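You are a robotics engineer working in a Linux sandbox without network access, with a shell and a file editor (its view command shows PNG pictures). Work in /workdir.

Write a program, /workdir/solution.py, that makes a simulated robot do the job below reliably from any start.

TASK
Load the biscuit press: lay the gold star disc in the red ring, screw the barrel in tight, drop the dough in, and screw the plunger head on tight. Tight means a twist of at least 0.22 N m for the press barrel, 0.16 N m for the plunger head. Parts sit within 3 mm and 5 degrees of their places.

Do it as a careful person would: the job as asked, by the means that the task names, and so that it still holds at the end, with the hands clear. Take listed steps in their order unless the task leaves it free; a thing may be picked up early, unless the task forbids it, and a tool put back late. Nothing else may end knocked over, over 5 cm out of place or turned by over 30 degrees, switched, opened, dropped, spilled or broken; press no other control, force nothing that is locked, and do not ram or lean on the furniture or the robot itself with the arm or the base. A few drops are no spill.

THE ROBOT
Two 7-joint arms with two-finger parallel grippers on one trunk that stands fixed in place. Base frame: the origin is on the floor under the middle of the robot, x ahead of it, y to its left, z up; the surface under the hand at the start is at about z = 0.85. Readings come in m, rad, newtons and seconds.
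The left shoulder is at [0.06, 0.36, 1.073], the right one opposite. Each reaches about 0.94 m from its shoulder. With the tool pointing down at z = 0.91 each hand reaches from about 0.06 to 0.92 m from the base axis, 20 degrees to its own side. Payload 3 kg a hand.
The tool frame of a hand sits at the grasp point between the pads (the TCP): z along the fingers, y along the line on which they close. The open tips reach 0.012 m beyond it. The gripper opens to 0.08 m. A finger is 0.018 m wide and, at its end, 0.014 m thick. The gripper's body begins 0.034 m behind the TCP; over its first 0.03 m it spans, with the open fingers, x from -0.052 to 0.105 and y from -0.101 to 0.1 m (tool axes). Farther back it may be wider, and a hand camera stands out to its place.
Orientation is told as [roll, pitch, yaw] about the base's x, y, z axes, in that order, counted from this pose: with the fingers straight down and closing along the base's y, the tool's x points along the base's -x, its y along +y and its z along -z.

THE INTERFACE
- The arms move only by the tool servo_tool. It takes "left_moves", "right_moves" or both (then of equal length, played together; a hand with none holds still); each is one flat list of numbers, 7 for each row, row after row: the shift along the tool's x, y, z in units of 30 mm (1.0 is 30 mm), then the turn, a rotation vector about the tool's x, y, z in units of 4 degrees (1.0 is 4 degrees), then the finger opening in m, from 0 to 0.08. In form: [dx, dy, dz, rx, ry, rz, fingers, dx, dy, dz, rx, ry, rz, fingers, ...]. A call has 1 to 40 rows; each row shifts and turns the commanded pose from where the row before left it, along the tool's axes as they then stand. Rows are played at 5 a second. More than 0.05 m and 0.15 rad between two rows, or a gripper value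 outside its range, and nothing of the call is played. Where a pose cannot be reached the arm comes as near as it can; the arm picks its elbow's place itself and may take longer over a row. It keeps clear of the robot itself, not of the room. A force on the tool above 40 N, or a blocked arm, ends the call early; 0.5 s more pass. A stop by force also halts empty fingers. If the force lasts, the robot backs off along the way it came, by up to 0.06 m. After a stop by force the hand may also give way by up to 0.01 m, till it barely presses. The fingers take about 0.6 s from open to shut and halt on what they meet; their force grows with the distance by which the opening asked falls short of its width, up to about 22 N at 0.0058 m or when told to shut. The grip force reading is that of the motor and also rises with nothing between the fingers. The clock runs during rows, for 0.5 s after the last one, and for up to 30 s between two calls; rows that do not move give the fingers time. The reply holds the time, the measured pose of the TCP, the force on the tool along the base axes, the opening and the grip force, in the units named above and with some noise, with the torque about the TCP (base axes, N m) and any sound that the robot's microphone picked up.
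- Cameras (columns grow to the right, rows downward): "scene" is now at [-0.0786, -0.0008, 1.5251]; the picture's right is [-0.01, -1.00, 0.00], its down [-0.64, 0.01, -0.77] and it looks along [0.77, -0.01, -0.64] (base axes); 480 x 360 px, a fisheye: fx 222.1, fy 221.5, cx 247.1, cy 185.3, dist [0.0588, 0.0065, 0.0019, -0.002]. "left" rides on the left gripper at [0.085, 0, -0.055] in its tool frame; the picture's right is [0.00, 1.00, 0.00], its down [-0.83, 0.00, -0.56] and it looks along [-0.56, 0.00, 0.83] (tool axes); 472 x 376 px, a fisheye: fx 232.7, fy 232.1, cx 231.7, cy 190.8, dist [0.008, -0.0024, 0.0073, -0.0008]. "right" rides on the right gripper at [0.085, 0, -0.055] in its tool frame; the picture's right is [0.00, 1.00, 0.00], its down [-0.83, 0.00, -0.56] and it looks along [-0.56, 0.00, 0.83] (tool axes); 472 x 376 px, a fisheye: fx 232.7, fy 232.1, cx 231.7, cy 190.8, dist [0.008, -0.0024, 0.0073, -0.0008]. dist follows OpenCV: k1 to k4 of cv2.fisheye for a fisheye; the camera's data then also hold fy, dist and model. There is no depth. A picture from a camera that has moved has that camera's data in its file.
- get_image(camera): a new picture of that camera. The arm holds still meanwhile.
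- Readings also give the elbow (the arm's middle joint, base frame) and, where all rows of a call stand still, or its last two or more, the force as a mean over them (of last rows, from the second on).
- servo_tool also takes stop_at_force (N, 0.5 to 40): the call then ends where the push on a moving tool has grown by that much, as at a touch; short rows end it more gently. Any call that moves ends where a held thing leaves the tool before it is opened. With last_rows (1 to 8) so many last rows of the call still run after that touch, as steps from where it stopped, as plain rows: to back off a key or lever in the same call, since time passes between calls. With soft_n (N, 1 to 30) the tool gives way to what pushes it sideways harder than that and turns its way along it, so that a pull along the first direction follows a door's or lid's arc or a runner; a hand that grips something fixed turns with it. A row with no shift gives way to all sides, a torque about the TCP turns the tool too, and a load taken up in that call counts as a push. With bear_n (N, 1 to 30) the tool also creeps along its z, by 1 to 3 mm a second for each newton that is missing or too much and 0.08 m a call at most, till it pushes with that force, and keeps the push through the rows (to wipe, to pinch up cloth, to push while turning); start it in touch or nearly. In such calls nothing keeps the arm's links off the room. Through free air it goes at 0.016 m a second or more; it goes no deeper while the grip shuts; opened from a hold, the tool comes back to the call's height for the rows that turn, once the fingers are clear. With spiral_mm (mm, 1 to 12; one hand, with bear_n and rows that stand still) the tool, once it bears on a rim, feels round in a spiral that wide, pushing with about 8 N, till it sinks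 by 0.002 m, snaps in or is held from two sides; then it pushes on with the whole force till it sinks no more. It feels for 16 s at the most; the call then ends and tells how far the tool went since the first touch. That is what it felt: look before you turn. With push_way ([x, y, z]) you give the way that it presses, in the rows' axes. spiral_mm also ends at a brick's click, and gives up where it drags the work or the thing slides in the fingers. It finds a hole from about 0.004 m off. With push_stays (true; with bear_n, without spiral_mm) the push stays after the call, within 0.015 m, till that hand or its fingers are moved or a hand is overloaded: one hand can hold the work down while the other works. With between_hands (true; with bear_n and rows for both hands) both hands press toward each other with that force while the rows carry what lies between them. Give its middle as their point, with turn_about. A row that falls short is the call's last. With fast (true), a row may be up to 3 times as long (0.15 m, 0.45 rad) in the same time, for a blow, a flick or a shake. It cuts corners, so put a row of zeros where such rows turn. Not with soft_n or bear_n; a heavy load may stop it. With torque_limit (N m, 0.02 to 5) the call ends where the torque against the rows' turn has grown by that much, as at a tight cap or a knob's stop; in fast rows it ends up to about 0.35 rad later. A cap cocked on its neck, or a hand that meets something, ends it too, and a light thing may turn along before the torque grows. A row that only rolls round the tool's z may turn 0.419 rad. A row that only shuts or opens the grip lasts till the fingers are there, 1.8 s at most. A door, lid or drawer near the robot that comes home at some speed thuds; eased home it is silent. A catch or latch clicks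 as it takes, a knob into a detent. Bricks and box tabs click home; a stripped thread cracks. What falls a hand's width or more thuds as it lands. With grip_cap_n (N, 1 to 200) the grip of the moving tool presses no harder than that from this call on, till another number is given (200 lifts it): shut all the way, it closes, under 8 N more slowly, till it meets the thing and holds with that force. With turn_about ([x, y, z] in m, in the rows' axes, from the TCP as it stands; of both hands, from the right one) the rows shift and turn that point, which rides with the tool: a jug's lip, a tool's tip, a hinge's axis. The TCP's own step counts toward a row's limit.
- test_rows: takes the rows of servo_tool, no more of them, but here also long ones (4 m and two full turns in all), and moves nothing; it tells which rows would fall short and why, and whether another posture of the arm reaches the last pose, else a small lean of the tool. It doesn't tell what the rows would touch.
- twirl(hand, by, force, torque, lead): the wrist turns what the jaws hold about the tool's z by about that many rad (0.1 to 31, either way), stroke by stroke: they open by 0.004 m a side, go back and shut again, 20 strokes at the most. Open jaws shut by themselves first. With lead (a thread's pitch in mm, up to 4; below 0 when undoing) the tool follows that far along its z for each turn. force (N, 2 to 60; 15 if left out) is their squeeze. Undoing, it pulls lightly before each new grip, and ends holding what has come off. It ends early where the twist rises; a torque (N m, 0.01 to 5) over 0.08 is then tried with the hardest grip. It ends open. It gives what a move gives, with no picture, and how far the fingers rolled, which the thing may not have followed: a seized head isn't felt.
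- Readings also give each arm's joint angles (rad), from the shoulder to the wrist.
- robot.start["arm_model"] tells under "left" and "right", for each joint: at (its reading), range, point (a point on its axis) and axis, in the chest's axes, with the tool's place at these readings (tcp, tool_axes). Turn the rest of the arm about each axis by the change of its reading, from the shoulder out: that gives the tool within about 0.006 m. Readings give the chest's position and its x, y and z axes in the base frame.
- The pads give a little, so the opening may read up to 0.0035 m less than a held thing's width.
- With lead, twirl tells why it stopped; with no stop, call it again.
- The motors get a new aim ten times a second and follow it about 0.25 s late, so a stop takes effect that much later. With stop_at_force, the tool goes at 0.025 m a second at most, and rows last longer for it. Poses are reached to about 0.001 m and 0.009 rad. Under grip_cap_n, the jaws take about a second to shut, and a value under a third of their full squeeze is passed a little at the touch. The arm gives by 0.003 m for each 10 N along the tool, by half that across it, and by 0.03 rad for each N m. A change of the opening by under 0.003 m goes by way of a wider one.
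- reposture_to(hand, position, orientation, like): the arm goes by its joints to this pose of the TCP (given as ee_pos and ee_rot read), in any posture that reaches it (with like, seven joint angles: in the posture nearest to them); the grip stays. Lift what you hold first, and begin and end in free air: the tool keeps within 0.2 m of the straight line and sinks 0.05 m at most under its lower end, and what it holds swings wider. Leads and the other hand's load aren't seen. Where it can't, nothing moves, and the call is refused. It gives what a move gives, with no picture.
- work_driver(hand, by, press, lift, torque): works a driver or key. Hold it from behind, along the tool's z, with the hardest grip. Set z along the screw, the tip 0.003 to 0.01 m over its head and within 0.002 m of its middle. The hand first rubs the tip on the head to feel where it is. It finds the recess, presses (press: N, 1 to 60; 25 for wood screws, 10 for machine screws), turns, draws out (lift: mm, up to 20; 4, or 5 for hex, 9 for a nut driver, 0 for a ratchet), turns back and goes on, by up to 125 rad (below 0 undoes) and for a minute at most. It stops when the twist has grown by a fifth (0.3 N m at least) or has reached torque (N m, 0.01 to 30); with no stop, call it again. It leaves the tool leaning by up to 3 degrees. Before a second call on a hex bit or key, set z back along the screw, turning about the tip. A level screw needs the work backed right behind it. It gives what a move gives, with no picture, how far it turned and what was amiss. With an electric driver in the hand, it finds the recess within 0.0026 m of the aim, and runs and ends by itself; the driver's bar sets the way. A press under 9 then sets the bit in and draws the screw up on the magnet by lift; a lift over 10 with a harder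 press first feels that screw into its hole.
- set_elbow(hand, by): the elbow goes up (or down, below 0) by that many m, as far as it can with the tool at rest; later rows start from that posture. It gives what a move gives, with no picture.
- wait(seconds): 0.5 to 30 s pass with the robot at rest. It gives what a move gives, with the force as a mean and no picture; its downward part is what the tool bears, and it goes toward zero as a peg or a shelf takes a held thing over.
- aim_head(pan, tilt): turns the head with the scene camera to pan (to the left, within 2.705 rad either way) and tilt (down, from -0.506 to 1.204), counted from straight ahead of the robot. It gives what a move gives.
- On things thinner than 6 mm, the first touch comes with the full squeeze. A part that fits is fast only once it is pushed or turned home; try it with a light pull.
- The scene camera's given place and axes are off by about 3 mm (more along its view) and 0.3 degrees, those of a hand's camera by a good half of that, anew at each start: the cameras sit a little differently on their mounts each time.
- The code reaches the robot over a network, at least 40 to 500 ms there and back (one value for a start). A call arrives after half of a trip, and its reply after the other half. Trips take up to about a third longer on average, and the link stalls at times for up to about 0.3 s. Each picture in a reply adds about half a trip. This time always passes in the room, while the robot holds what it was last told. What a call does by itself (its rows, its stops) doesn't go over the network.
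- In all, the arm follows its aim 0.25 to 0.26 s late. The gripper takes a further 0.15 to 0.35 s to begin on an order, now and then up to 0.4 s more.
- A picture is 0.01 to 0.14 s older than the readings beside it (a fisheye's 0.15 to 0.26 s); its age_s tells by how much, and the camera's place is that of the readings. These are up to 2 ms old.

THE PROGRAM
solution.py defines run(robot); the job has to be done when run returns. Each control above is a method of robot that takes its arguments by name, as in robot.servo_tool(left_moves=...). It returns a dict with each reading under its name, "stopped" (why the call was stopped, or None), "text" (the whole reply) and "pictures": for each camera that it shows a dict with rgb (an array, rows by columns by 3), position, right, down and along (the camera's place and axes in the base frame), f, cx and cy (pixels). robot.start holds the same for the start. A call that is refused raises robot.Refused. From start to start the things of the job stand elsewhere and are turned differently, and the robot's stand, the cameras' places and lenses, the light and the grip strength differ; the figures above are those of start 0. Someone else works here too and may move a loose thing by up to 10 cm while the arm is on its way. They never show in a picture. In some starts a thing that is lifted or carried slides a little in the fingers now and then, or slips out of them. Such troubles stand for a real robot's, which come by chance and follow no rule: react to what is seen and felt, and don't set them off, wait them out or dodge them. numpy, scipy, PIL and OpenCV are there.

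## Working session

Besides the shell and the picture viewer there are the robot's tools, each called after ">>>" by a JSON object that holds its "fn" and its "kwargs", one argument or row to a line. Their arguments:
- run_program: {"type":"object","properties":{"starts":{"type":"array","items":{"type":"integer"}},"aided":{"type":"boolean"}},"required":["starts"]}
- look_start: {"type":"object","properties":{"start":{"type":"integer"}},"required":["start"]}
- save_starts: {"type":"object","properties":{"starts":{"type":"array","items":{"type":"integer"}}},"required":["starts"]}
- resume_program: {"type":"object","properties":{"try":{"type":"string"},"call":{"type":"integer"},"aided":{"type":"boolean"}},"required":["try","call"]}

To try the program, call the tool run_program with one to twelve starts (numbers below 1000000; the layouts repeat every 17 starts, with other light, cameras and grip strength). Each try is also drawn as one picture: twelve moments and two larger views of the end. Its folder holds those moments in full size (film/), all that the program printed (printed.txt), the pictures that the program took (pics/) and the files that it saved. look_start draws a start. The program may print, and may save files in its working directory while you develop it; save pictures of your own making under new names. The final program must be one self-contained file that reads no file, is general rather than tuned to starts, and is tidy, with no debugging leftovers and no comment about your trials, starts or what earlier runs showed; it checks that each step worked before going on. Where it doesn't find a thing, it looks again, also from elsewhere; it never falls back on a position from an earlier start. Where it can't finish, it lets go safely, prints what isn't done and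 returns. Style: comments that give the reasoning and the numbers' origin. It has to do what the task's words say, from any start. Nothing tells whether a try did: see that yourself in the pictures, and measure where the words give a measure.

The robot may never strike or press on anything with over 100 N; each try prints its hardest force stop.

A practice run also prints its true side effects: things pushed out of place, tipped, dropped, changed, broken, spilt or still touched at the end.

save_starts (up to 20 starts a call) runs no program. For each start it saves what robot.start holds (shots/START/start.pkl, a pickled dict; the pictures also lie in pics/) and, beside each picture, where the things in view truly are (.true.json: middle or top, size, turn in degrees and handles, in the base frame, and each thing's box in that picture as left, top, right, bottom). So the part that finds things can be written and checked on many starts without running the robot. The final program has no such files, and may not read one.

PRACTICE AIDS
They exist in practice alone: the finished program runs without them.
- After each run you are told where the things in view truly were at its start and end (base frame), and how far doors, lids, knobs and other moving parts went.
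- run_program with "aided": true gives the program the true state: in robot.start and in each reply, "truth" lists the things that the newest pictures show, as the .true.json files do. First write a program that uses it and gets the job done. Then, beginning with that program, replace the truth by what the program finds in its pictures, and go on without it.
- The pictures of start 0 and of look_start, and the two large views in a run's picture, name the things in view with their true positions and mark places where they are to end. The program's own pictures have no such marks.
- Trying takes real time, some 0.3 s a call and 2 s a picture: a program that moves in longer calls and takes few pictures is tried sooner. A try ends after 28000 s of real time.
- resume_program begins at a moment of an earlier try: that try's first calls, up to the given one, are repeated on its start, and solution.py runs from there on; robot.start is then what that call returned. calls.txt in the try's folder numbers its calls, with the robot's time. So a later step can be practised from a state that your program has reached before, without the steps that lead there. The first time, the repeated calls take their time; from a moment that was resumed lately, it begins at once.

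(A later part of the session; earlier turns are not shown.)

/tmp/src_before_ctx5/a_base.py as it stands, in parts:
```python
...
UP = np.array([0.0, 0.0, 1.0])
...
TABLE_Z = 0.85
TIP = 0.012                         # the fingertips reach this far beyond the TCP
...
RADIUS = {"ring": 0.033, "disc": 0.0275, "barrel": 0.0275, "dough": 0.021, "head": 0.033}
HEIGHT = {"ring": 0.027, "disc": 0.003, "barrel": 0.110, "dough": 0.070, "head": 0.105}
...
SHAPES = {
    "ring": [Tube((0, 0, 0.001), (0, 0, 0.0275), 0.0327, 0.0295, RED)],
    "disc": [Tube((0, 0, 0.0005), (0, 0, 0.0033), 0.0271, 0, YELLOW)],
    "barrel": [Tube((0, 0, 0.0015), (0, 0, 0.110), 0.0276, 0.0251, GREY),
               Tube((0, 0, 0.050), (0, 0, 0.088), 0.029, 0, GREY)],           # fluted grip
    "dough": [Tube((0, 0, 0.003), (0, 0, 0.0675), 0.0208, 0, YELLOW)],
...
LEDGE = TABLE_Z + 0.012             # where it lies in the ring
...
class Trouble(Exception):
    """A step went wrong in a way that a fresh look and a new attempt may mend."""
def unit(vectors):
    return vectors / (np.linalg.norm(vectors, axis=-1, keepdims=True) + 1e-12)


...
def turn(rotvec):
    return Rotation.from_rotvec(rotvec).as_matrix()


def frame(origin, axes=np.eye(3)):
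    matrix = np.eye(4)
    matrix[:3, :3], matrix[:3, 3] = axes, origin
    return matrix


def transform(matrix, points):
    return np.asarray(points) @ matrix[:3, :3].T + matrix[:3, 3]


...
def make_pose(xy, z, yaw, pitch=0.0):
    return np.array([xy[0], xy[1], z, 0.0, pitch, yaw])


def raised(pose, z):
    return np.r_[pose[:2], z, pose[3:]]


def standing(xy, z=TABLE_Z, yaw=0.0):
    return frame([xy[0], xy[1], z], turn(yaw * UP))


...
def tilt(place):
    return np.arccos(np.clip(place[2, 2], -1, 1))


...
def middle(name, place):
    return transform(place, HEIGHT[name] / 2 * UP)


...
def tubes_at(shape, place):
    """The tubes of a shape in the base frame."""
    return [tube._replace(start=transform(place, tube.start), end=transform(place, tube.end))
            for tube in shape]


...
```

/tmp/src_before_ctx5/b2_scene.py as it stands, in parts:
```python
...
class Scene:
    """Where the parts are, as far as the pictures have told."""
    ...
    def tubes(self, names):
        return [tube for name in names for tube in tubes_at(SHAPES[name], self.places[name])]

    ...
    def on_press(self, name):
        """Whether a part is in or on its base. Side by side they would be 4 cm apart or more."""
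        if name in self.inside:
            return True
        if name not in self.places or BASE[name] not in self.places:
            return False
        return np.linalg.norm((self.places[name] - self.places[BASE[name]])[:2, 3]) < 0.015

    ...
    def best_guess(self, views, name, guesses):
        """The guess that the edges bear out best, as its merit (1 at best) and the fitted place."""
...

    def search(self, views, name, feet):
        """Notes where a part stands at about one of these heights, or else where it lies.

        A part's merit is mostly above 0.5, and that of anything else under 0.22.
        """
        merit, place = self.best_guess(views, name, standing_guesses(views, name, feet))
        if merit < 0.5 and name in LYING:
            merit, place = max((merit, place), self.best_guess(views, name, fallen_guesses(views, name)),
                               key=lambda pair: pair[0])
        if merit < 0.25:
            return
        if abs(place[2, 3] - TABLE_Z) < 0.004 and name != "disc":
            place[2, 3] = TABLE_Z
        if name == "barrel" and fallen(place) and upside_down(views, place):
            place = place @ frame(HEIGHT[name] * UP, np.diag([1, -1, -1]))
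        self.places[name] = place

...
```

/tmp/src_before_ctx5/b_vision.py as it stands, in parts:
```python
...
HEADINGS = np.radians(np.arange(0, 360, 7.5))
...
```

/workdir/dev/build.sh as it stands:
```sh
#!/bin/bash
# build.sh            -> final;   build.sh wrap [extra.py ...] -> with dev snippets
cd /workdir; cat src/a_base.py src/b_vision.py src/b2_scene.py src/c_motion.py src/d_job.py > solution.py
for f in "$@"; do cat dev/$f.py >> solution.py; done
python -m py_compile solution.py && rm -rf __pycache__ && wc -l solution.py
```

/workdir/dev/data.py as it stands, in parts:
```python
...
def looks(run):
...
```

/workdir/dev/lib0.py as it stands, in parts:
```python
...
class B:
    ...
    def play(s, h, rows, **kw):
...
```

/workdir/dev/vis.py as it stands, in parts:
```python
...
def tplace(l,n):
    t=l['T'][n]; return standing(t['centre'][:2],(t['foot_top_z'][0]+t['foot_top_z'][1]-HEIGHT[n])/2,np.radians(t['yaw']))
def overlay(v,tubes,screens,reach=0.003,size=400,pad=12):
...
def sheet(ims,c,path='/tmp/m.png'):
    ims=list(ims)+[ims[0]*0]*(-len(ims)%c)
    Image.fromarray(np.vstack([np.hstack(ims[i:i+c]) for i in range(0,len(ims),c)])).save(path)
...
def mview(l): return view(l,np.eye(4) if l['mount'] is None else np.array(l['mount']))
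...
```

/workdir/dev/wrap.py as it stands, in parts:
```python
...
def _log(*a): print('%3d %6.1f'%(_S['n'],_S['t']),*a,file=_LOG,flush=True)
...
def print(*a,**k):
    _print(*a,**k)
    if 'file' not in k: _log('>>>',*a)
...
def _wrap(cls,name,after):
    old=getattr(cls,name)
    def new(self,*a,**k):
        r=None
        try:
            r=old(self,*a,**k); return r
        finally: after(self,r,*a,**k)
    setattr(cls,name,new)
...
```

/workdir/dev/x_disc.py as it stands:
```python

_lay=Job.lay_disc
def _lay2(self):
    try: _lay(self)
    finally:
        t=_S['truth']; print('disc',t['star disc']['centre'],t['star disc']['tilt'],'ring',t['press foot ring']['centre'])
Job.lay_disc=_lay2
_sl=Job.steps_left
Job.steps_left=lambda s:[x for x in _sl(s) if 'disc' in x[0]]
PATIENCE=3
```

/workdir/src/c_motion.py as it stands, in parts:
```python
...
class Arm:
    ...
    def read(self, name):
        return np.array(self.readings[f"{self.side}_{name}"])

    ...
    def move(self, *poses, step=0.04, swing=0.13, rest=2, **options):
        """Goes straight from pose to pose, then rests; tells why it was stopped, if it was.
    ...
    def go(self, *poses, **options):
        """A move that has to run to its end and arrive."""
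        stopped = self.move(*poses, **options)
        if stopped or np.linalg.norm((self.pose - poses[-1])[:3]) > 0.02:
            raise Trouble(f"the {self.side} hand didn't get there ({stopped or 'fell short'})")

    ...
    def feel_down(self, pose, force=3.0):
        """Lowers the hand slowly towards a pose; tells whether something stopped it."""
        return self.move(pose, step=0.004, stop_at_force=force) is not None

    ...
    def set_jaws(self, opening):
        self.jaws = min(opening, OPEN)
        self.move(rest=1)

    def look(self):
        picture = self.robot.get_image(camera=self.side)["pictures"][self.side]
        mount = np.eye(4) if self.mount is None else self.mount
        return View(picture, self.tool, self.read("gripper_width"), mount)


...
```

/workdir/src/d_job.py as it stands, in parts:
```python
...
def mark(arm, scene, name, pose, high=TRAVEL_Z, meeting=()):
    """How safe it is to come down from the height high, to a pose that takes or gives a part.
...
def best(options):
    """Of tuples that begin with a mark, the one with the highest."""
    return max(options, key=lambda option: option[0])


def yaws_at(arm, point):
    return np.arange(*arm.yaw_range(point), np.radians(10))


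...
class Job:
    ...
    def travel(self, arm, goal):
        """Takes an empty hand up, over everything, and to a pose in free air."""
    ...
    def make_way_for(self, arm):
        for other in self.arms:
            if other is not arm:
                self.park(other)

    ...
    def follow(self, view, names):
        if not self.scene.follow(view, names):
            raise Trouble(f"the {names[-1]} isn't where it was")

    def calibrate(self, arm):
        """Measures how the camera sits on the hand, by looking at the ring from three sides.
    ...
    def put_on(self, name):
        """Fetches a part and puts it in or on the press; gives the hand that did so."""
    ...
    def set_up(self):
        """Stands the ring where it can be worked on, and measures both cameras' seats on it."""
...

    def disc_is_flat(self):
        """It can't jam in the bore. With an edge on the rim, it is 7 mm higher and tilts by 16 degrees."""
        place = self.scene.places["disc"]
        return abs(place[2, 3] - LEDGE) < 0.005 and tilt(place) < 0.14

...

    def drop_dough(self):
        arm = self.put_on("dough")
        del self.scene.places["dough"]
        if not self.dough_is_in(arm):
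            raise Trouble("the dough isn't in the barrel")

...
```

```bash
cd /workdir/dev && cat data.py && cat > t_tmp.py <<'E'
from vis import *
L=looks('/workdir/runs/031_start44')
ims=[]
for l in L:
    v=mview(l); print(l['tag'],l['file'])
    r=tplace(l,'ring') if 'ring' in l['T'] else None
    p=standing(r[:2,3],LEDGE)
    ims.append(overlay(v,tubes_at(SHAPES['disc'],p),tubes_at(SHAPES['ring'],r),pad=25))
L=looks('/workdir/runs/027_start44')
for l in L:
    if l['tag'] in('lay_disc',):
        v=mview(l); r=tplace(l,'ring'); p=standing(r[:2,3],LEDGE); print(l['n'],l['tag'])
        ims.append(overlay(v,tubes_at(SHAPES['disc'],p),tubes_at(SHAPES['ring'],r),pad=25))
for run in ('027_start45','027_start46','027_start47'):
  for l in looks('/workdir/runs/'+run):
    if l['tag'] in('lay_disc',):
        v=mview(l); r=tplace(l,'ring'); p=standing(r[:2,3],LEDGE); print(l['n'],l['tag'])
        ims.append(overlay(v,tubes_at(SHAPES['disc'],p),tubes_at(SHAPES['ring'],r),pad=25))
sheet(ims,4)
E
python t_tmp.py
```

```text
import json, glob, os, numpy as np
from PIL import Image
NAMES = {'ring':'press foot ring','disc':'star disc','barrel':'press barrel','dough':'chilled dough log','head':'plunger head'}
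def load(path):
    p=json.load(open(path.replace('.png','.json')))
    p['rgb']=np.array(Image.open(path).convert('RGB')); return p
def looks(run):
    L=json.load(open(run+'/looks.json')); F=[f for f in sorted(glob.glob(run+'/pics/*.png'),key=lambda f:int(os.path.basename(f).split('_')[0])) if not os.path.basename(f).startswith('000') and 'scene' not in f]
    L=[l for l in L if l['cam']!='scene']
    assert len(L)==len(F),(run,len(L),len(F))
    known={}
    for l,f in zip(L,F):
        l['file']=f; l['seen']={t['name']:t for t in l['truth']}; known={**known,**l['seen']}; l['all']=known
        l['T']={n:known[v] for n,v in NAMES.items() if v in known}
    return L
RUNS=sorted(glob.glob('/workdir/runs/01[78]_*'))Traceback (most recent call last):
  File "/workdir/dev/t_tmp.py", line 2, in <module>
    L=looks('/workdir/runs/031_start44')
  File "/workdir/dev/data.py", line 10, in looks
    assert len(L)==len(F),(run,len(L),len(F))
           ^^^^^^^^^^^^^^
AssertionError: ('/workdir/runs/031_start44', 4, 5)
```

View /tmp/m.png

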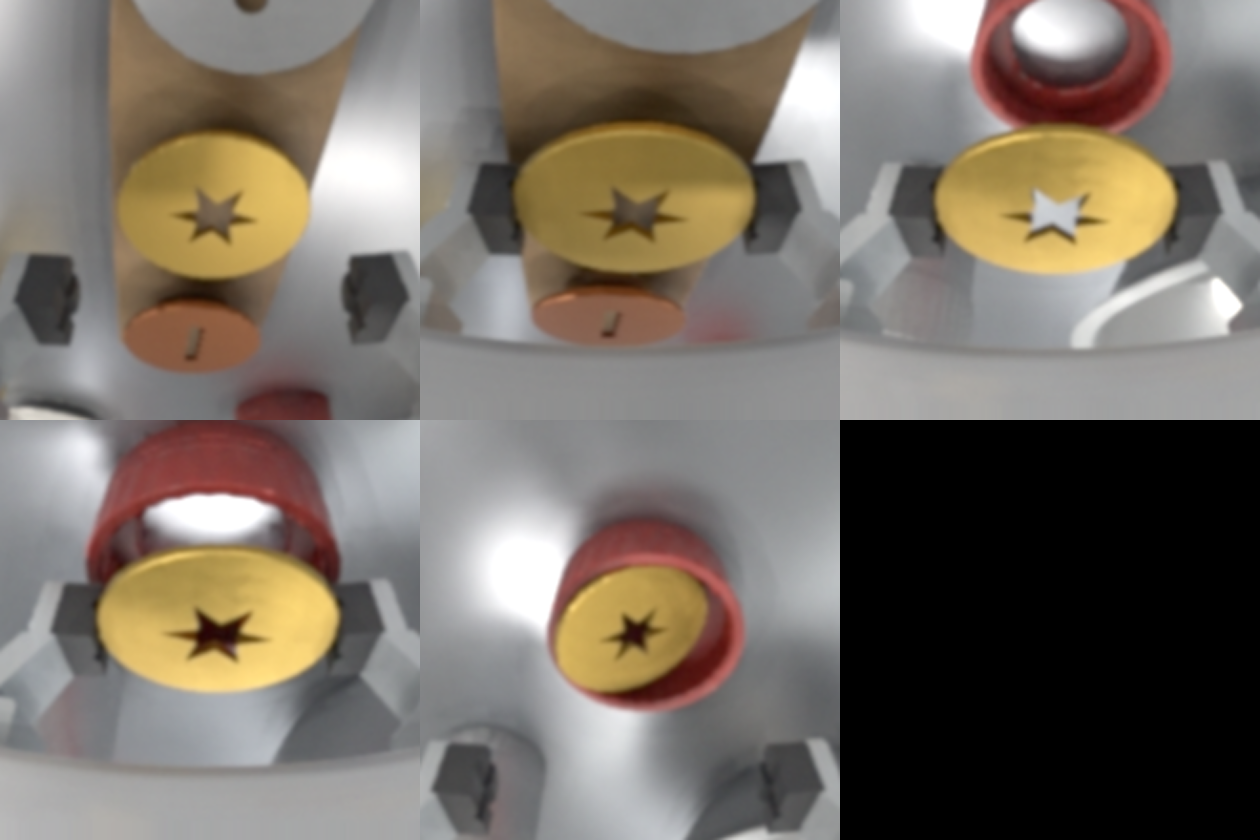

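```bash
cd /workdir/dev && ls ../runs/031_start44/pics && sed -i 's/    assert len(L)==len(F),(run,len(L),len(F))/    assert len(L)<=len(F),(run,len(L),len(F)); F=F[len(F)-len(L):]/' data.py && python t_tmp.py
```

```text
073_left.json
073_left.png
076_left.json
076_left.png
078_left.json
078_left.png
083_right.json
083_right.png
085_right.json
085_right.png
survey /workdir/runs/031_start44/pics/076_left.png
survey /workdir/runs/031_start44/pics/078_left.png
survey /workdir/runs/031_start44/pics/083_right.png
survey /workdir/runs/031_start44/pics/085_right.png
55 lay_disc
65 lay_disc
57 lay_disc
68 lay_disc
```

View /tmp/m.png

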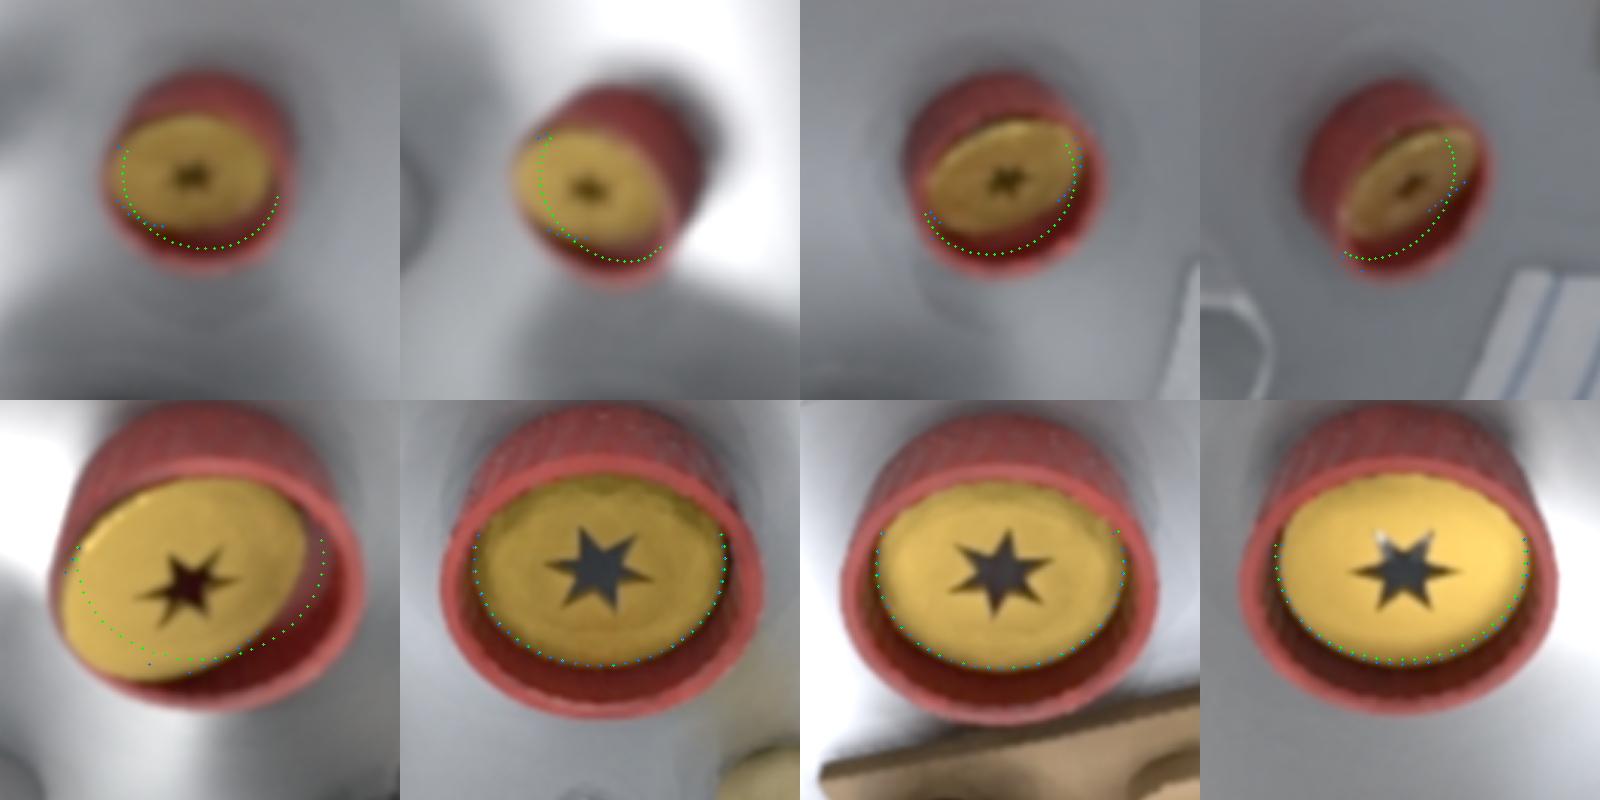

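```bash
cd /workdir && python - <<'E'
p='src/d_job.py'; s=open(p).read()
a=s.index('    def disc_is_flat(self):'); b=s.index('    def drop_dough(self):')
s=s[:a]+'''    def hover_over_ring(self, aside=(0, 0, 0)):
        """Brings the hand that has most room 6 cm over the ring's top, or a point beside its middle."""
        point = transform(self.scene.places["ring"], HEIGHT["ring"] * UP) + aside
        poses = [(arm, make_pose(point, point[2] + TIP, yaw))
                 for arm in self.arms for yaw in yaws_at(arm, point)]
        _, arm, pose = best((mark(arm, self.scene, "ring", pose, meeting=["disc"]), arm, pose)
                            for arm, pose in poses)
        self.make_way_for(arm)
        self.travel(arm, raised(pose, pose[2] + 0.06))
        return arm

    def nudge_disc(self):
        """Presses a disc that hangs on the rim level by its high edge, and slides it to the middle."""
        uphill = np.r_[-unit(self.scene.places["disc"][:2, 2]), 0]
        arm = self.hover_over_ring(RADIUS["ring"] * uphill)
        above = arm.pose
        arm.set_jaws(0.0)
        arm.feel_down(raised(above, TABLE_Z + HEIGHT["ring"] + TIP))
        arm.move(arm.pose - np.r_[0.01 * uphill, 0, 0, 0], step=0.002, bear_n=3)
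        arm.go(above)

    def lay_disc(self):
        scene = self.scene
        if scene.on_press("disc"):
            view = self.hover_over_ring().look()
        else:
            self.set_up()
            view = self.put_on("disc").look()
        del scene.places["disc"]
        self.follow(view, ["ring"])
        if not scene.find_disc_in_ring(view):
            raise Trouble("the disc isn't in the ring")
        # It can't jam in the bore. With an edge on the rim, it is 7 mm higher and tilts by 16 degrees.
        if scene.places["disc"][2, 3] > LEDGE + 0.005 or tilt(scene.places["disc"]) > 0.14:
            self.nudge_disc()
            raise Trouble("the disc hung on the ring's rim")
        del scene.places["disc"]
        scene.inside.add("disc")

'''+s[b:]
open(p,'w').write(s)
p='src/b2_scene.py'; s=open(p).read()
s=s.replace('''    def search(self, views, name, feet):''','''    def find_disc_in_ring(self, view):
        """Notes from a close view how the disc lies: flat, or with one edge on the rim."""
        xy = self.places["ring"][:2, 3]
        hanging = frame((0.005, 0, 0.021), turn((0, -0.4, 0)))
        guesses = [standing(xy, LEDGE)] + [standing(xy, yaw=yaw) @ hanging for yaw in HEADINGS[::4]]
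        merit, place = self.best_guess([view], "disc", ((1.0, guess) for guess in guesses))
        if merit > 0.45:
            self.places["disc"] = place
        return merit > 0.45

    def search(self, views, name, feet):''')
open(p,'w').write(s)
E
cd dev && cat > t_tmp.py <<'E'
from vis import *
import time
for run in sorted(glob.glob('/workdir/runs/02[1-7]_*')):
  try: L=looks(run)
  except Exception as e: continue
  for l in L:
    if l['tag']=='lay_disc' and 'ring' in l['T']:
        v=mview(l); sc=Scene(); sc.places={'ring':tplace(l,'ring')}; ok=sc.follow(v,['ring']); t0=time.time()
        ms=[]; _f=fit
        def fit(*a,**k):
            f=_f(*a,**k); ms.append(f.support); return f
        r=sc.find_disc_in_ring(v); fit=_f
        print(run[-11:],ok,r,'true tilt',l['T']['disc']['tilt'],'z',l['T']['disc']['centre'][2],'found',(round(np.degrees(tilt(sc.places['disc'])),1),round(sc.places['disc'][2,3],4)) if r else '',np.array(ms),'%.1fs'%(time.time()-t0))
E
python t_tmp.py
```

```text
021_start14 True True true tilt 0 z 0.863 found (np.float64(1.0), np.float64(0.8621)) [] 0.4s
/021_start4 True True true tilt 0 z 0.863 found (np.float64(1.0), np.float64(0.8616)) [] 0.4s
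/021_start7 True True true tilt 0 z 0.863 found (np.float64(0.9), np.float64(0.8616)) [] 0.3s
023_start20 True True true tilt 0 z 0.863 found (np.float64(0.5), np.float64(0.8614)) [] 0.4s
023_start22 True True true tilt 0 z 0.863 found (np.float64(1.0), np.float64(0.8626)) [] 0.3s
023_start25 True True true tilt 0 z 0.863 found (np.float64(0.4), np.float64(0.8614)) [] 0.5s
023_start27 True True true tilt 0 z 0.863 found (np.float64(1.2), np.float64(0.8624)) [] 0.4s
025_start25 True True true tilt 0 z 0.863 found (np.float64(0.2), np.float64(0.8616)) [] 0.4s
025_start27 True True true tilt 0 z 0.863 found (np.float64(0.5), np.float64(0.8634)) [] 0.3s
025_start28 True True true tilt 0 z 0.863 found (np.float64(0.2), np.float64(0.8621)) [] 0.3s
025_start29 True True true tilt 0 z 0.863 found (np.float64(22.2), np.float64(0.8654)) [] 0.3s
025_start30 True True true tilt 0 z 0.863 found (np.float64(0.6), np.float64(0.8621)) [] 0.3s
025_start33 True True true tilt 0 z 0.863 found (np.float64(0.7), np.float64(0.8628)) [] 0.3s
026_start34 True True true tilt 0 z 0.863 found (np.float64(11.0), np.float64(0.8657)) [] 0.3s
026_start36 True True true tilt 0 z 0.863 found (np.float64(0.7), np.float64(0.8626)) [] 0.3s
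026_start38 True True true tilt 0 z 0.863 found (np.float64(1.1), np.float64(0.8631)) [] 0.3s
026_start39 True True true tilt 0 z 0.863 found (np.float64(0.5), np.float64(0.8622)) [] 0.3s
026_start40 True True true tilt 0 z 0.863 found (np.float64(10.5), np.float64(0.8657)) [] 0.3s
026_start41 True True true tilt 0 z 0.863 found (np.float64(0.3), np.float64(0.8616)) [] 0.3s
027_start42 True True true tilt 0 z 0.863 found (np.float64(0.6), np.float64(0.8617)) [] 0.3s
027_start43 True True true tilt 0 z 0.863 found (np.float64(0.6), np.float64(0.862)) [] 0.3s
027_start44 True True true tilt 23 z 0.872 found (np.float64(23.5), np.float64(0.8711)) [] 0.3s
027_start45 True True true tilt 0 z 0.863 found (np.float64(0.1), np.float64(0.8619)) [] 0.3s
027_start46 True True true tilt 0 z 0.863 found (np.float64(0.3), np.float64(0.8614)) [] 0.6s
027_start47 True True true tilt 0 z 0.863 found (np.float64(0.7), np.float64(0.8619)) [] 0.6s
```

```bash
cd /workdir/dev && cat > t_tmp.py <<'E'
from vis import *
import time
ims=[]
for run in sorted(glob.glob('/workdir/runs/02[1-9]_*')+glob.glob('/workdir/runs/030_*')):
  try: L=looks(run)
  except Exception as e: continue
  for l in L:
    if l['tag'] in('lay_disc','state') and 'ring' in l['T']:
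        v=mview(l); sc=Scene(); sc.places={'ring':tplace(l,'ring')}; ok=sc.follow(v,['ring']); xy=sc.places['ring'][:2,3]
        p=standing(xy,LEDGE)
        f=fit([v],tubes_at(SHAPES['disc'],p),sc.tubes(['ring']),p,[0.002,0.002,0.0005,0,0,0],reach=0.004)
        hanging = frame((0.005, 0, 0.021), turn((0, -0.4, 0))); o=[]
        for yaw in HEADINGS[::4]:
            q=standing(xy,yaw=yaw)@hanging
            g=fit([v],tubes_at(SHAPES['disc'],q),sc.tubes(['ring']),q,[0.002,0.002,0.002,.05,.05,0]); o.append((g.support*g.in_sight,g.support,g.in_sight,np.degrees(tilt(g.shift@q))))
        print(run[-11:],ok,'true tilt',l['T']['disc']['tilt'],'flat %.2f %.2f'%(f.support,f.in_sight),(f.shift@p-p)[:3,3]*1000,'best hanging',np.array(max(o)))
        if f.support<.8: ims.append(overlay(v,tubes_at(SHAPES['disc'],f.shift@p),sc.tubes(['ring']),pad=25))
sheet(ims,4)
E
python t_tmp.py
```

```text
021_start14 True true tilt 0 flat 1.00 0.61 [0.91 0.51 0.03] best hanging [ 0.52  0.97  0.54 11.41]
/021_start4 True true tilt 0 flat 1.00 0.57 [-0.82  0.65 -0.04] best hanging [ 0.48  0.96  0.5  14.8 ]
/021_start7 True true tilt 0 flat 1.00 0.61 [-0.5  -0.07 -0.11] best hanging [ 0.54  0.97  0.55 12.24]
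023_start20 True true tilt 0 flat 1.00 0.59 [-0.67  0.22 -0.17] best hanging [ 0.43  0.73  0.59 12.28]
023_start22 True true tilt 0 flat 1.00 0.61 [-0.7  -0.52  0.05] best hanging [ 0.48  0.69  0.7  13.78]
023_start25 True true tilt 0 flat 1.00 0.59 [ 0.02 -0.02 -0.12] best hanging [ 0.52  1.    0.52 17.89]
023_start27 True true tilt 0 flat 1.00 0.61 [-0.8  -0.83  0.  ] best hanging [ 0.52  1.    0.52 12.26]
025_start25 True true tilt 0 flat 1.00 0.59 [-0.94  0.13 -0.11] best hanging [ 0.5   0.97  0.52 16.96]
025_start27 True true tilt 0 flat 1.00 0.61 [0.03 0.99 0.19] best hanging [ 0.52  1.    0.52 17.93]
025_start28 True true tilt 0 flat 1.00 0.55 [0.38 0.34 0.  ] best hanging [ 0.46  0.96  0.48 14.08]
025_start29 True true tilt 0 flat 0.94 0.61 [-0.32 -0.94  0.01] best hanging [ 0.71  0.8   0.89 14.18]
025_start30 True true tilt 0 flat 1.00 0.59 [-0.34 -0.08  0.03] best hanging [ 0.52  0.97  0.54 13.44]
025_start33 True true tilt 0 flat 1.00 0.59 [0.14 0.05 0.13] best hanging [ 0.54  1.    0.54 12.29]
026_start34 True true tilt 0 flat 1.00 0.61 [0.86 0.68 0.2 ] best hanging [ 0.52  0.97  0.54 17.13]
026_start36 True true tilt 0 flat 1.00 0.61 [-0.75  0.37  0.09] best hanging [ 0.54  1.    0.54 17.76]
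026_start38 True true tilt 0 flat 0.94 0.57 [0.79 0.57 0.27] best hanging [ 0.41  0.74  0.55 10.83]
026_start39 True true tilt 0 flat 1.00 0.62 [0.94 0.55 0.05] best hanging [ 0.52  0.83  0.62 12.12]
026_start40 True true tilt 0 flat 1.00 0.61 [ 0.48 -0.05  0.16] best hanging [ 0.54  1.    0.54 17.93]
026_start41 True true tilt 0 flat 1.00 0.59 [-0.2   0.92 -0.13] best hanging [ 0.52  0.88  0.59 12.23]
027_start42 True true tilt 0 flat 1.00 0.59 [ 0.6   1.01 -0.11] best hanging [ 0.5   0.97  0.52 18.22]
027_start43 True true tilt 0 flat 1.00 0.61 [ 0.01 -0.45 -0.02] best hanging [ 0.5   0.9   0.55 17.57]
027_start44 True true tilt 23 flat 0.65 0.41 [-5.21 -2.62 -0.13] best hanging [ 0.8   1.    0.8  23.89]
027_start45 True true tilt 0 flat 1.00 0.61 [ 0.04 -0.66 -0.09] best hanging [ 0.48  0.67  0.71 14.82]
027_start46 True true tilt 0 flat 1.00 0.59 [-0.4   0.57 -0.19] best hanging [ 0.54  1.    0.54 19.12]
027_start47 True true tilt 0 flat 1.00 0.62 [ 1.21  0.2  -0.05] best hanging [ 0.54  1.    0.54 11.22]
```

View /tmp/m.png

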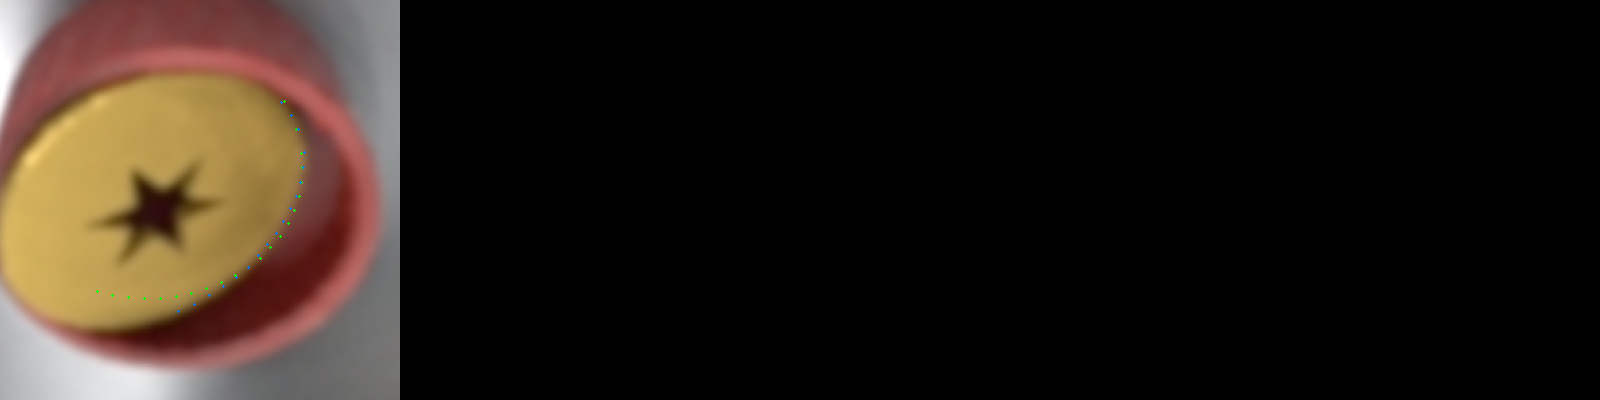

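```bash
cd /workdir && python - <<'E'
p='src/b2_scene.py'; s=open(p).read()
a=s.index('    def find_disc_in_ring('); b=s.index('    def search(')
s=s[:a]+'''    def disc_lies_flat(self, view):
        """Whether a close view shows the disc on the ring's ledge, where it has 2 mm of play."""
        flat = standing(self.places["ring"][:2, 3], LEDGE)
        found = fit([view], tubes_at(SHAPES["disc"], flat), self.tubes(["ring"]), flat,
                    [0.002, 0.002, 0.0005, 0, 0, 0], reach=0.004)
        return found.support > 0.8 and np.linalg.norm((found.shift @ flat - flat)[:3, 3]) < 0.0035

    def hanging_disc(self, view):
        """The place of a disc that has one edge on the ring's rim, if the view shows such a one.

        With its other edge in the ledge's hole, it is 5 mm off the axis and tilts by 0.4 rad.
        """
        hanging = frame((0.005, 0, 0.021), turn((0, -0.4, 0)))
        guesses = [(1.0, standing(self.places["ring"][:2, 3], yaw=yaw) @ hanging)
                   for yaw in HEADINGS[::4]]
        merit, place = self.best_guess([view], "disc", guesses)
        return place if merit > 0.6 else None

'''+s[b:]
open(p,'w').write(s)
p='src/d_job.py'; s=open(p).read()
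a=s.index('    def nudge_disc(self):'); b=s.index('    def drop_dough(self):')
s=s[:a]+'''    def nudge_disc(self, place):
        """Presses a disc that hangs on the rim level by its high edge, and slides it to the middle."""
        uphill = np.r_[-unit(place[:2, 2]), 0]
        arm = self.hover_over_ring(RADIUS["ring"] * uphill)
        above = arm.pose
        arm.set_jaws(0.0)
        arm.feel_down(raised(above, TABLE_Z + HEIGHT["ring"] + TIP))
        arm.move(arm.pose - np.r_[0.01 * uphill, 0, 0, 0], step=0.002, bear_n=3)
        arm.go(above)

    def lay_disc(self):
        scene = self.scene
        if scene.on_press("disc"):
            view = self.hover_over_ring().look()
        else:
            self.set_up()
            view = self.put_on("disc").look()
        del scene.places["disc"]
        self.follow(view, ["ring"])
        if not scene.disc_lies_flat(view):
            place = scene.hanging_disc(view)
            if place is not None:
                self.nudge_disc(place)
            raise Trouble("the disc didn't lie flat in the ring")
        scene.inside.add("disc")

'''+s[b:]
open(p,'w').write(s)
E
cat >> dev/x_disc.py <<'E'
_wrap(Job,'nudge_disc',lambda s,r,p:_log('nudged',p[:3,3],p[:3,2]))
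_wrap(Arm,'move',lambda s,r,*a,**k:'bear_n' in k and _log('bear',s.pose,s.read('ft_force')))
_su=Job.survey
def _su2(self):
    _su(self)
    for a in self.arms:
        if a.mount is None: self.calibrate(a)
Job.survey=_su2
E
dev/build.sh wrap x_disc
```

```text
1577 solution.py
```

>>> {"fn": "resume_program", "kwargs": {
  "try": "027_start44",
  "call": 55,
  "aided": true
}}

```text
start 44: the program crashed; ended at 245 s after 29 calls; force stops 0; side effects: none; picture: runs/032_start44/film.png
truly, at the start (base frame, m): press foot ring middle [0.675, 0.015, 0.863], turned -119.0 degrees; star disc middle [0.602, 0.219, 0.873], turned -90.0 degrees; chilled dough log middle [0.499, 0.109, 0.885], turned 39.0 degrees; press barrel middle [0.69, -0.108, 0.905], turned 137.0 degrees; plunger head middle [0.552, -0.214, 0.902], turned 153.0 degrees; ribbon disc middle [0.602, 0.147, 0.873], turned -90.0 degrees; disc stand middle [0.602, 0.219, 0.861], turned -90.0 degrees; flower disc middle [0.602, 0.291, 0.873], turned -90.0 degrees; dough dish middle [0.518, -0.035, 0.857], turned -90.0 degrees; pastry brush middle [0.82, -0.35, 0.855], turned -78.0 degrees
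truly, at the end (base frame, m): press foot ring middle [0.68, 0.02, 0.863], turned -119.0 degrees; star disc middle [0.676, 0.018, 0.872], turned -57.0 degrees; chilled dough log middle [0.499, 0.109, 0.885], turned 39.0 degrees; press barrel middle [0.69, -0.108, 0.905], turned 137.0 degrees; plunger head middle [0.552, -0.214, 0.902], turned 153.0 degrees; ribbon disc middle [0.602, 0.147, 0.873], turned -90.0 degrees; dough dish middle [0.518, -0.035, 0.857], turned -90.0 degrees; tapered steel bowl middle [0.86, -0.03, 0.88], turned -90.0 degrees; disc stand middle [0.602, 0.219, 0.861], turned -90.0 degrees; flower disc middle [0.602, 0.291, 0.873], turned -90.0 degrees; drying cloth middle [0.852, 0.238, 0.851]; pastry brush middle [0.82, -0.35, 0.855], turned -78.0 degrees
disc [0.676, 0.018, 0.872] 24 ring [0.68, 0.02, 0.863]
Traceback (most recent call last):
  File "solution.py", line 1557, in run
    try: _run(_Proxy(robot))
         ~~~~^^^^^^^^^^^^^^^
  File "solution.py", line 1487, in run
    job.work()
    ~~~~~~~~^^
  File "solution.py", line 1468, in work
    step()
    ~~~~^^
  File "solution.py", line 1563, in _lay2
    try: _lay(self)
         ~~~~^^^^^^
  File "solution.py", line 1372, in lay_disc
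    place = scene.hanging_disc(view)
  File "solution.py", line 674, in hanging_disc
    merit, place = self.best_guess([view], "disc", guesses)
                   ~~~~~~~~~~~~~~~^^^^^^^^^^^^^^^^^^^^^^^^^
  File "solution.py", line 1533, in new
    finally: after(self,r,*a,**k)
             ~~~~~^^^^^^^^^^^^^^^
  File "solution.py", line 1543, in <lambda>
    _wrap(Scene,'best_guess',lambda s,r,v,n,g:_log('   guess',n,g.__name__,'%.2f'%r[0]))
                                                                ^^^^^^^^^^
AttributeError: 'list' object has no attribute '__name__'. Did you mean: '__ne__'?
```

```bash
cd /workdir && sed -i "s/n,g.__name__,'%.2f'%r\[0\]/n,getattr(g,'__name__',''),'%.2f'%r[0]/" dev/wrap.py && dev/build.sh wrap x_disc
```

```text
1577 solution.py
```

>>> {"fn": "resume_program", "kwargs": {
  "try": "027_start44",
  "call": 55,
  "aided": true
}}

```text
start 44: the program ran to its end; ended at 341 s after 70 calls; force stops 0; side effects: none; picture: runs/033_start44/film.png
truly, at the start (base frame, m): press foot ring middle [0.675, 0.015, 0.863], turned -119.0 degrees; star disc middle [0.602, 0.219, 0.873], turned -90.0 degrees; chilled dough log middle [0.499, 0.109, 0.885], turned 39.0 degrees; press barrel middle [0.69, -0.108, 0.905], turned 137.0 degrees; plunger head middle [0.552, -0.214, 0.902], turned 153.0 degrees; ribbon disc middle [0.602, 0.147, 0.873], turned -90.0 degrees; disc stand middle [0.602, 0.219, 0.861], turned -90.0 degrees; flower disc middle [0.602, 0.291, 0.873], turned -90.0 degrees; dough dish middle [0.518, -0.035, 0.857], turned -90.0 degrees; pastry brush middle [0.82, -0.35, 0.855], turned -78.0 degrees
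truly, at the end (base frame, m): press foot ring middle [0.688, 0.022, 0.863], turned -119.0 degrees; star disc middle [0.689, 0.022, 0.863], turned -55.0 degrees; chilled dough log middle [0.499, 0.109, 0.885], turned 39.0 degrees; press barrel middle [0.69, -0.108, 0.905], turned 137.0 degrees; plunger head middle [0.552, -0.214, 0.902], turned 153.0 degrees; flower disc middle [0.602, 0.291, 0.873], turned -90.0 degrees; disc stand middle [0.602, 0.219, 0.861], turned -90.0 degrees; ribbon disc middle [0.602, 0.147, 0.873], turned -90.0 degrees
disc [0.684, 0.021, 0.872] 23 ring [0.688, 0.022, 0.863]
Looking again, because the disc didn't lie flat in the ring.
disc [0.689, 0.022, 0.863] 0 ring [0.688, 0.022, 0.863]
Looking again, because the disc didn't lie flat in the ring.
disc [0.689, 0.022, 0.863] 0 ring [0.688, 0.022, 0.863]
Done: lay the star disc in the ring.
```

```bash
cd /workdir && grep -v "guess .* .*_guesses" runs/033_start44/log.txt | cut -c1-300
```

```text
  7  174.2 parked left [-0.147 -0.532  0.038  2.337  0.016  1.332 -0.119] [ 0.4505  0.3999  1.1715  0.005  -0.005  -0.002 ]
 11  179.8 survey [] set() head [ 0.549 -0.214  0.85 ] err [-2.7  0.1  0.5] tilt 0.0/0; barrel [ 0.689 -0.108  0.85 ] err [-1.5  0.2  0. ] tilt 0.0/0; ring [0.677 0.021 0.85 ] err [-3.4  0.5  0.5] tilt 0.0/0; disc [0.673 0.017 0.859] err [ -3.4  -1.2 -11.1] tilt 0.3/24; dough [0.497 0.11  0.85 ] err
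 12  195.9 parked right [-0.093 -0.525 -0.007  2.328 -0.005  1.34  -0.094] [ 0.4514 -0.3999  1.1726  0.      0.001  -0.004 ]
 18  209.5 calibrate left sup 0.87 sight 1.00 err [ 0.3 -0.3  0.5] tilt 0.0/0 [-0.5  1.7 -1.5]
 19  216.2 parked left [-1.101 -0.796  0.745  2.318  0.508  1.477 -0.576] [ 0.4491  0.3987  1.168   0.002  -0.003   0.002 ]
 25  230.3 calibrate right sup 0.89 sight 1.00 err [-0.3 -1.   0.5] tilt 0.0/0 [-0.4  0.8  3.6]
 27  239.7 parked right [-0.058 -0.525 -0.037  2.337 -0.017  1.337 -0.084] [ 0.4502 -0.4     1.1689  0.002   0.007  -0.001 ]
 29  243.9 follow lay_disc ring True sup 0.96 sight 1.00 err [ 0.9 -0.1  0.5] tilt 0.0/0
 29  243.9    guess disc  1.00
 33  253.4    STOP stopped in row 15 (left hand): the force on the tool changed by as much as was asked; the commanded pose now lies on the row's line, as far along as t
 33  253.4 feel_down True [0.6482 0.0094 0.896 ] foot None
 34  255.6 bear [ 0.6579  0.0131  0.8959  0.002  -0.002  -0.527 ] [-1.2 -1.3  3.5]
 35  257.2 nudged [0.677  0.0173 0.8706] [0.3781 0.1376 0.9155]
 35  257.2 >>> disc [0.684, 0.021, 0.872] 23 ring [0.688, 0.022, 0.863]
 35  257.2 >>> Looking again, because the disc didn't lie flat in the ring.
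 42  267.4 parked left [-1.077 -0.764  0.737  2.302  0.485  1.468 -0.55 ] [ 0.4534  0.3973  1.1705  0.     -0.002   0.002 ]
 46  273.1 survey [] set() head [ 0.551 -0.214  0.85 ] err [-0.6 -0.4  0.5] tilt 0.0/0; barrel [ 0.69  -0.109  0.85 ] err [-0.  -0.9  0. ] tilt 0.0/0; ring [0.686 0.022 0.85 ] err [-1.6 -0.4  0.5] tilt 0.0/0; disc [0.682 0.02  0.87 ] err [-1.3 -1.2 -1.1] tilt 21.2/23; dough [0.498 0.108 0.85 ] err [
 48  286.5 follow lay_disc ring True sup 0.96 sight 1.00 err [-0.6 -0.5  0.5] tilt 0.0/0
 48  286.5    guess disc  1.00
 50  292.9 parked right [-0.134 -0.529  0.026  2.335  0.01   1.335 -0.113] [ 0.4507 -0.4001  1.1714 -0.004   0.     -0.    ]
 53  302.6    STOP stopped in row 16 (left hand): the force on the tool changed by as much as was asked; the commanded pose now lies on the row's line, as far along as t
 53  302.6 feel_down True [0.6557 0.0088 0.8955] foot None
 54  304.8 bear [ 0.6652  0.0129  0.8894  0.003  -0.005  -0.868 ] [-0.6  0.5  3.7]
 55  306.5 nudged [0.6842 0.0205 0.8686] [0.3489 0.151  0.9249]
 55  306.5 >>> disc [0.689, 0.022, 0.863] 0 ring [0.688, 0.022, 0.863]
 55  306.5 >>> Looking again, because the disc didn't lie flat in the ring.
 62  316.9 parked left [-1.059 -0.77   0.714  2.311  0.476  1.471 -0.552] [ 0.448   0.3993  1.1723  0.     -0.002   0.002 ]
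 66  322.5 survey [] set() head [ 0.551 -0.214  0.85 ] err [-0.5 -0.4  0.5] tilt 0.0/0; barrel [ 0.69  -0.109  0.85 ] err [ 0.  -0.7  0. ] tilt 0.0/0; ring [0.687 0.022 0.85 ] err [-1.1 -0.4  0.5] tilt 0.0/0; disc [0.687 0.022 0.862] err [-1.5 -0.   0.1] tilt 2.5/0; dough [0.498 0.109 0.85 ] err [-1
 68  335.5 follow lay_disc ring True sup 0.96 sight 1.00 err [ 0.1 -0.6  0.5] tilt 0.0/0
 68  335.5 >>> disc [0.689, 0.022, 0.863] 0 ring [0.688, 0.022, 0.863]
 68  335.5 >>> Done: lay the star disc in the ring.
 70  341.1 parked right [-0.211 -0.531  0.086  2.342  0.052  1.328 -0.152] [ 0.4508 -0.4003  1.1683  0.007  -0.002   0.002 ]
 70  341.1 end, cpu 35.676312138 {'servo_tool': [47, 149.98], 'get_image': [21, 39.629999999999995], 'reposture_to': [2, 5.22]}
```

View /workdir/runs/033_start44/film.png

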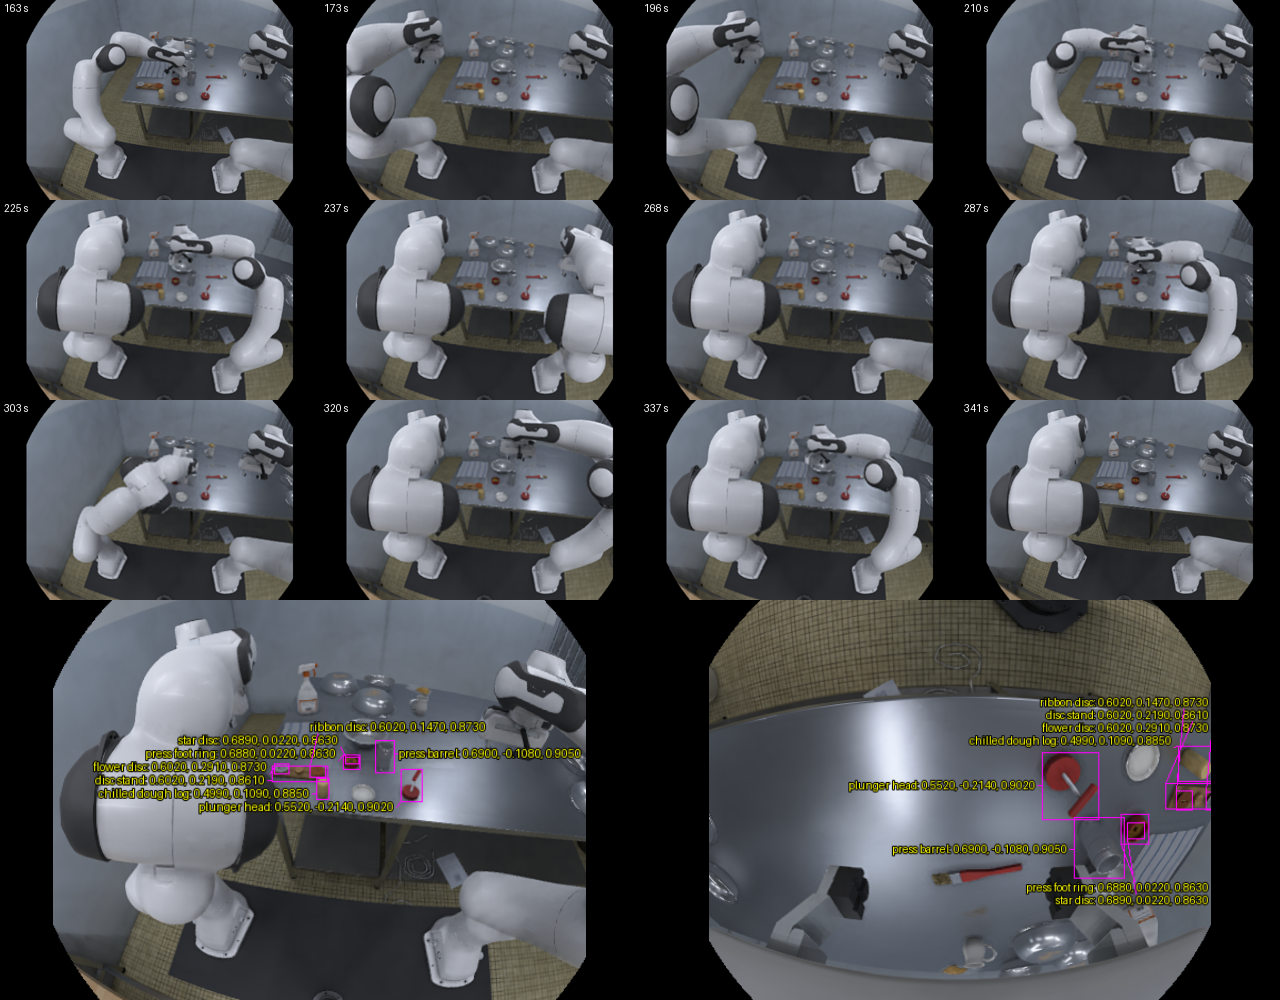

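```bash
cd /workdir && python - <<'E'
p='src/d_job.py'; s=open(p).read()
s=s.replace('''        arm.move(arm.pose - np.r_[0.01 * uphill, 0, 0, 0], step=0.002, bear_n=3)
''','''        arm.move(rest=8, bear_n=8)
        arm.move(arm.pose - np.r_[0.01 * uphill, 0, 0, 0], step=0.002, bear_n=4)
''')
open(p,'w').write(s)
E
dev/build.sh wrap x_disc
```

```text
1578 solution.py
```

>>> {"fn": "resume_program", "kwargs": {
  "try": "027_start44",
  "call": 55,
  "aided": true
}}

```text
start 44: the program ran to its end; ended at 301 s after 52 calls; force stops 0; side effects: none; picture: runs/034_start44/film.png
truly, at the start (base frame, m): press foot ring middle [0.675, 0.015, 0.863], turned -119.0 degrees; star disc middle [0.602, 0.219, 0.873], turned -90.0 degrees; chilled dough log middle [0.499, 0.109, 0.885], turned 39.0 degrees; press barrel middle [0.69, -0.108, 0.905], turned 137.0 degrees; plunger head middle [0.552, -0.214, 0.902], turned 153.0 degrees; ribbon disc middle [0.602, 0.147, 0.873], turned -90.0 degrees; disc stand middle [0.602, 0.219, 0.861], turned -90.0 degrees; flower disc middle [0.602, 0.291, 0.873], turned -90.0 degrees; dough dish middle [0.518, -0.035, 0.857], turned -90.0 degrees; pastry brush middle [0.82, -0.35, 0.855], turned -78.0 degrees
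truly, at the end (base frame, m): press foot ring middle [0.686, 0.021, 0.863], turned -120.0 degrees; star disc middle [0.685, 0.021, 0.863], turned -58.0 degrees; chilled dough log middle [0.499, 0.109, 0.885], turned 39.0 degrees; press barrel middle [0.69, -0.108, 0.905], turned 137.0 degrees; plunger head middle [0.552, -0.214, 0.902], turned 153.0 degrees; flower disc middle [0.602, 0.291, 0.873], turned -90.0 degrees; disc stand middle [0.602, 0.219, 0.861], turned -90.0 degrees; ribbon disc middle [0.602, 0.147, 0.873], turned -90.0 degrees
disc [0.685, 0.021, 0.863] 0 ring [0.686, 0.021, 0.863]
Looking again, because the disc didn't lie flat in the ring.
disc [0.685, 0.021, 0.863] 0 ring [0.686, 0.021, 0.863]
Done: lay the star disc in the ring.
```

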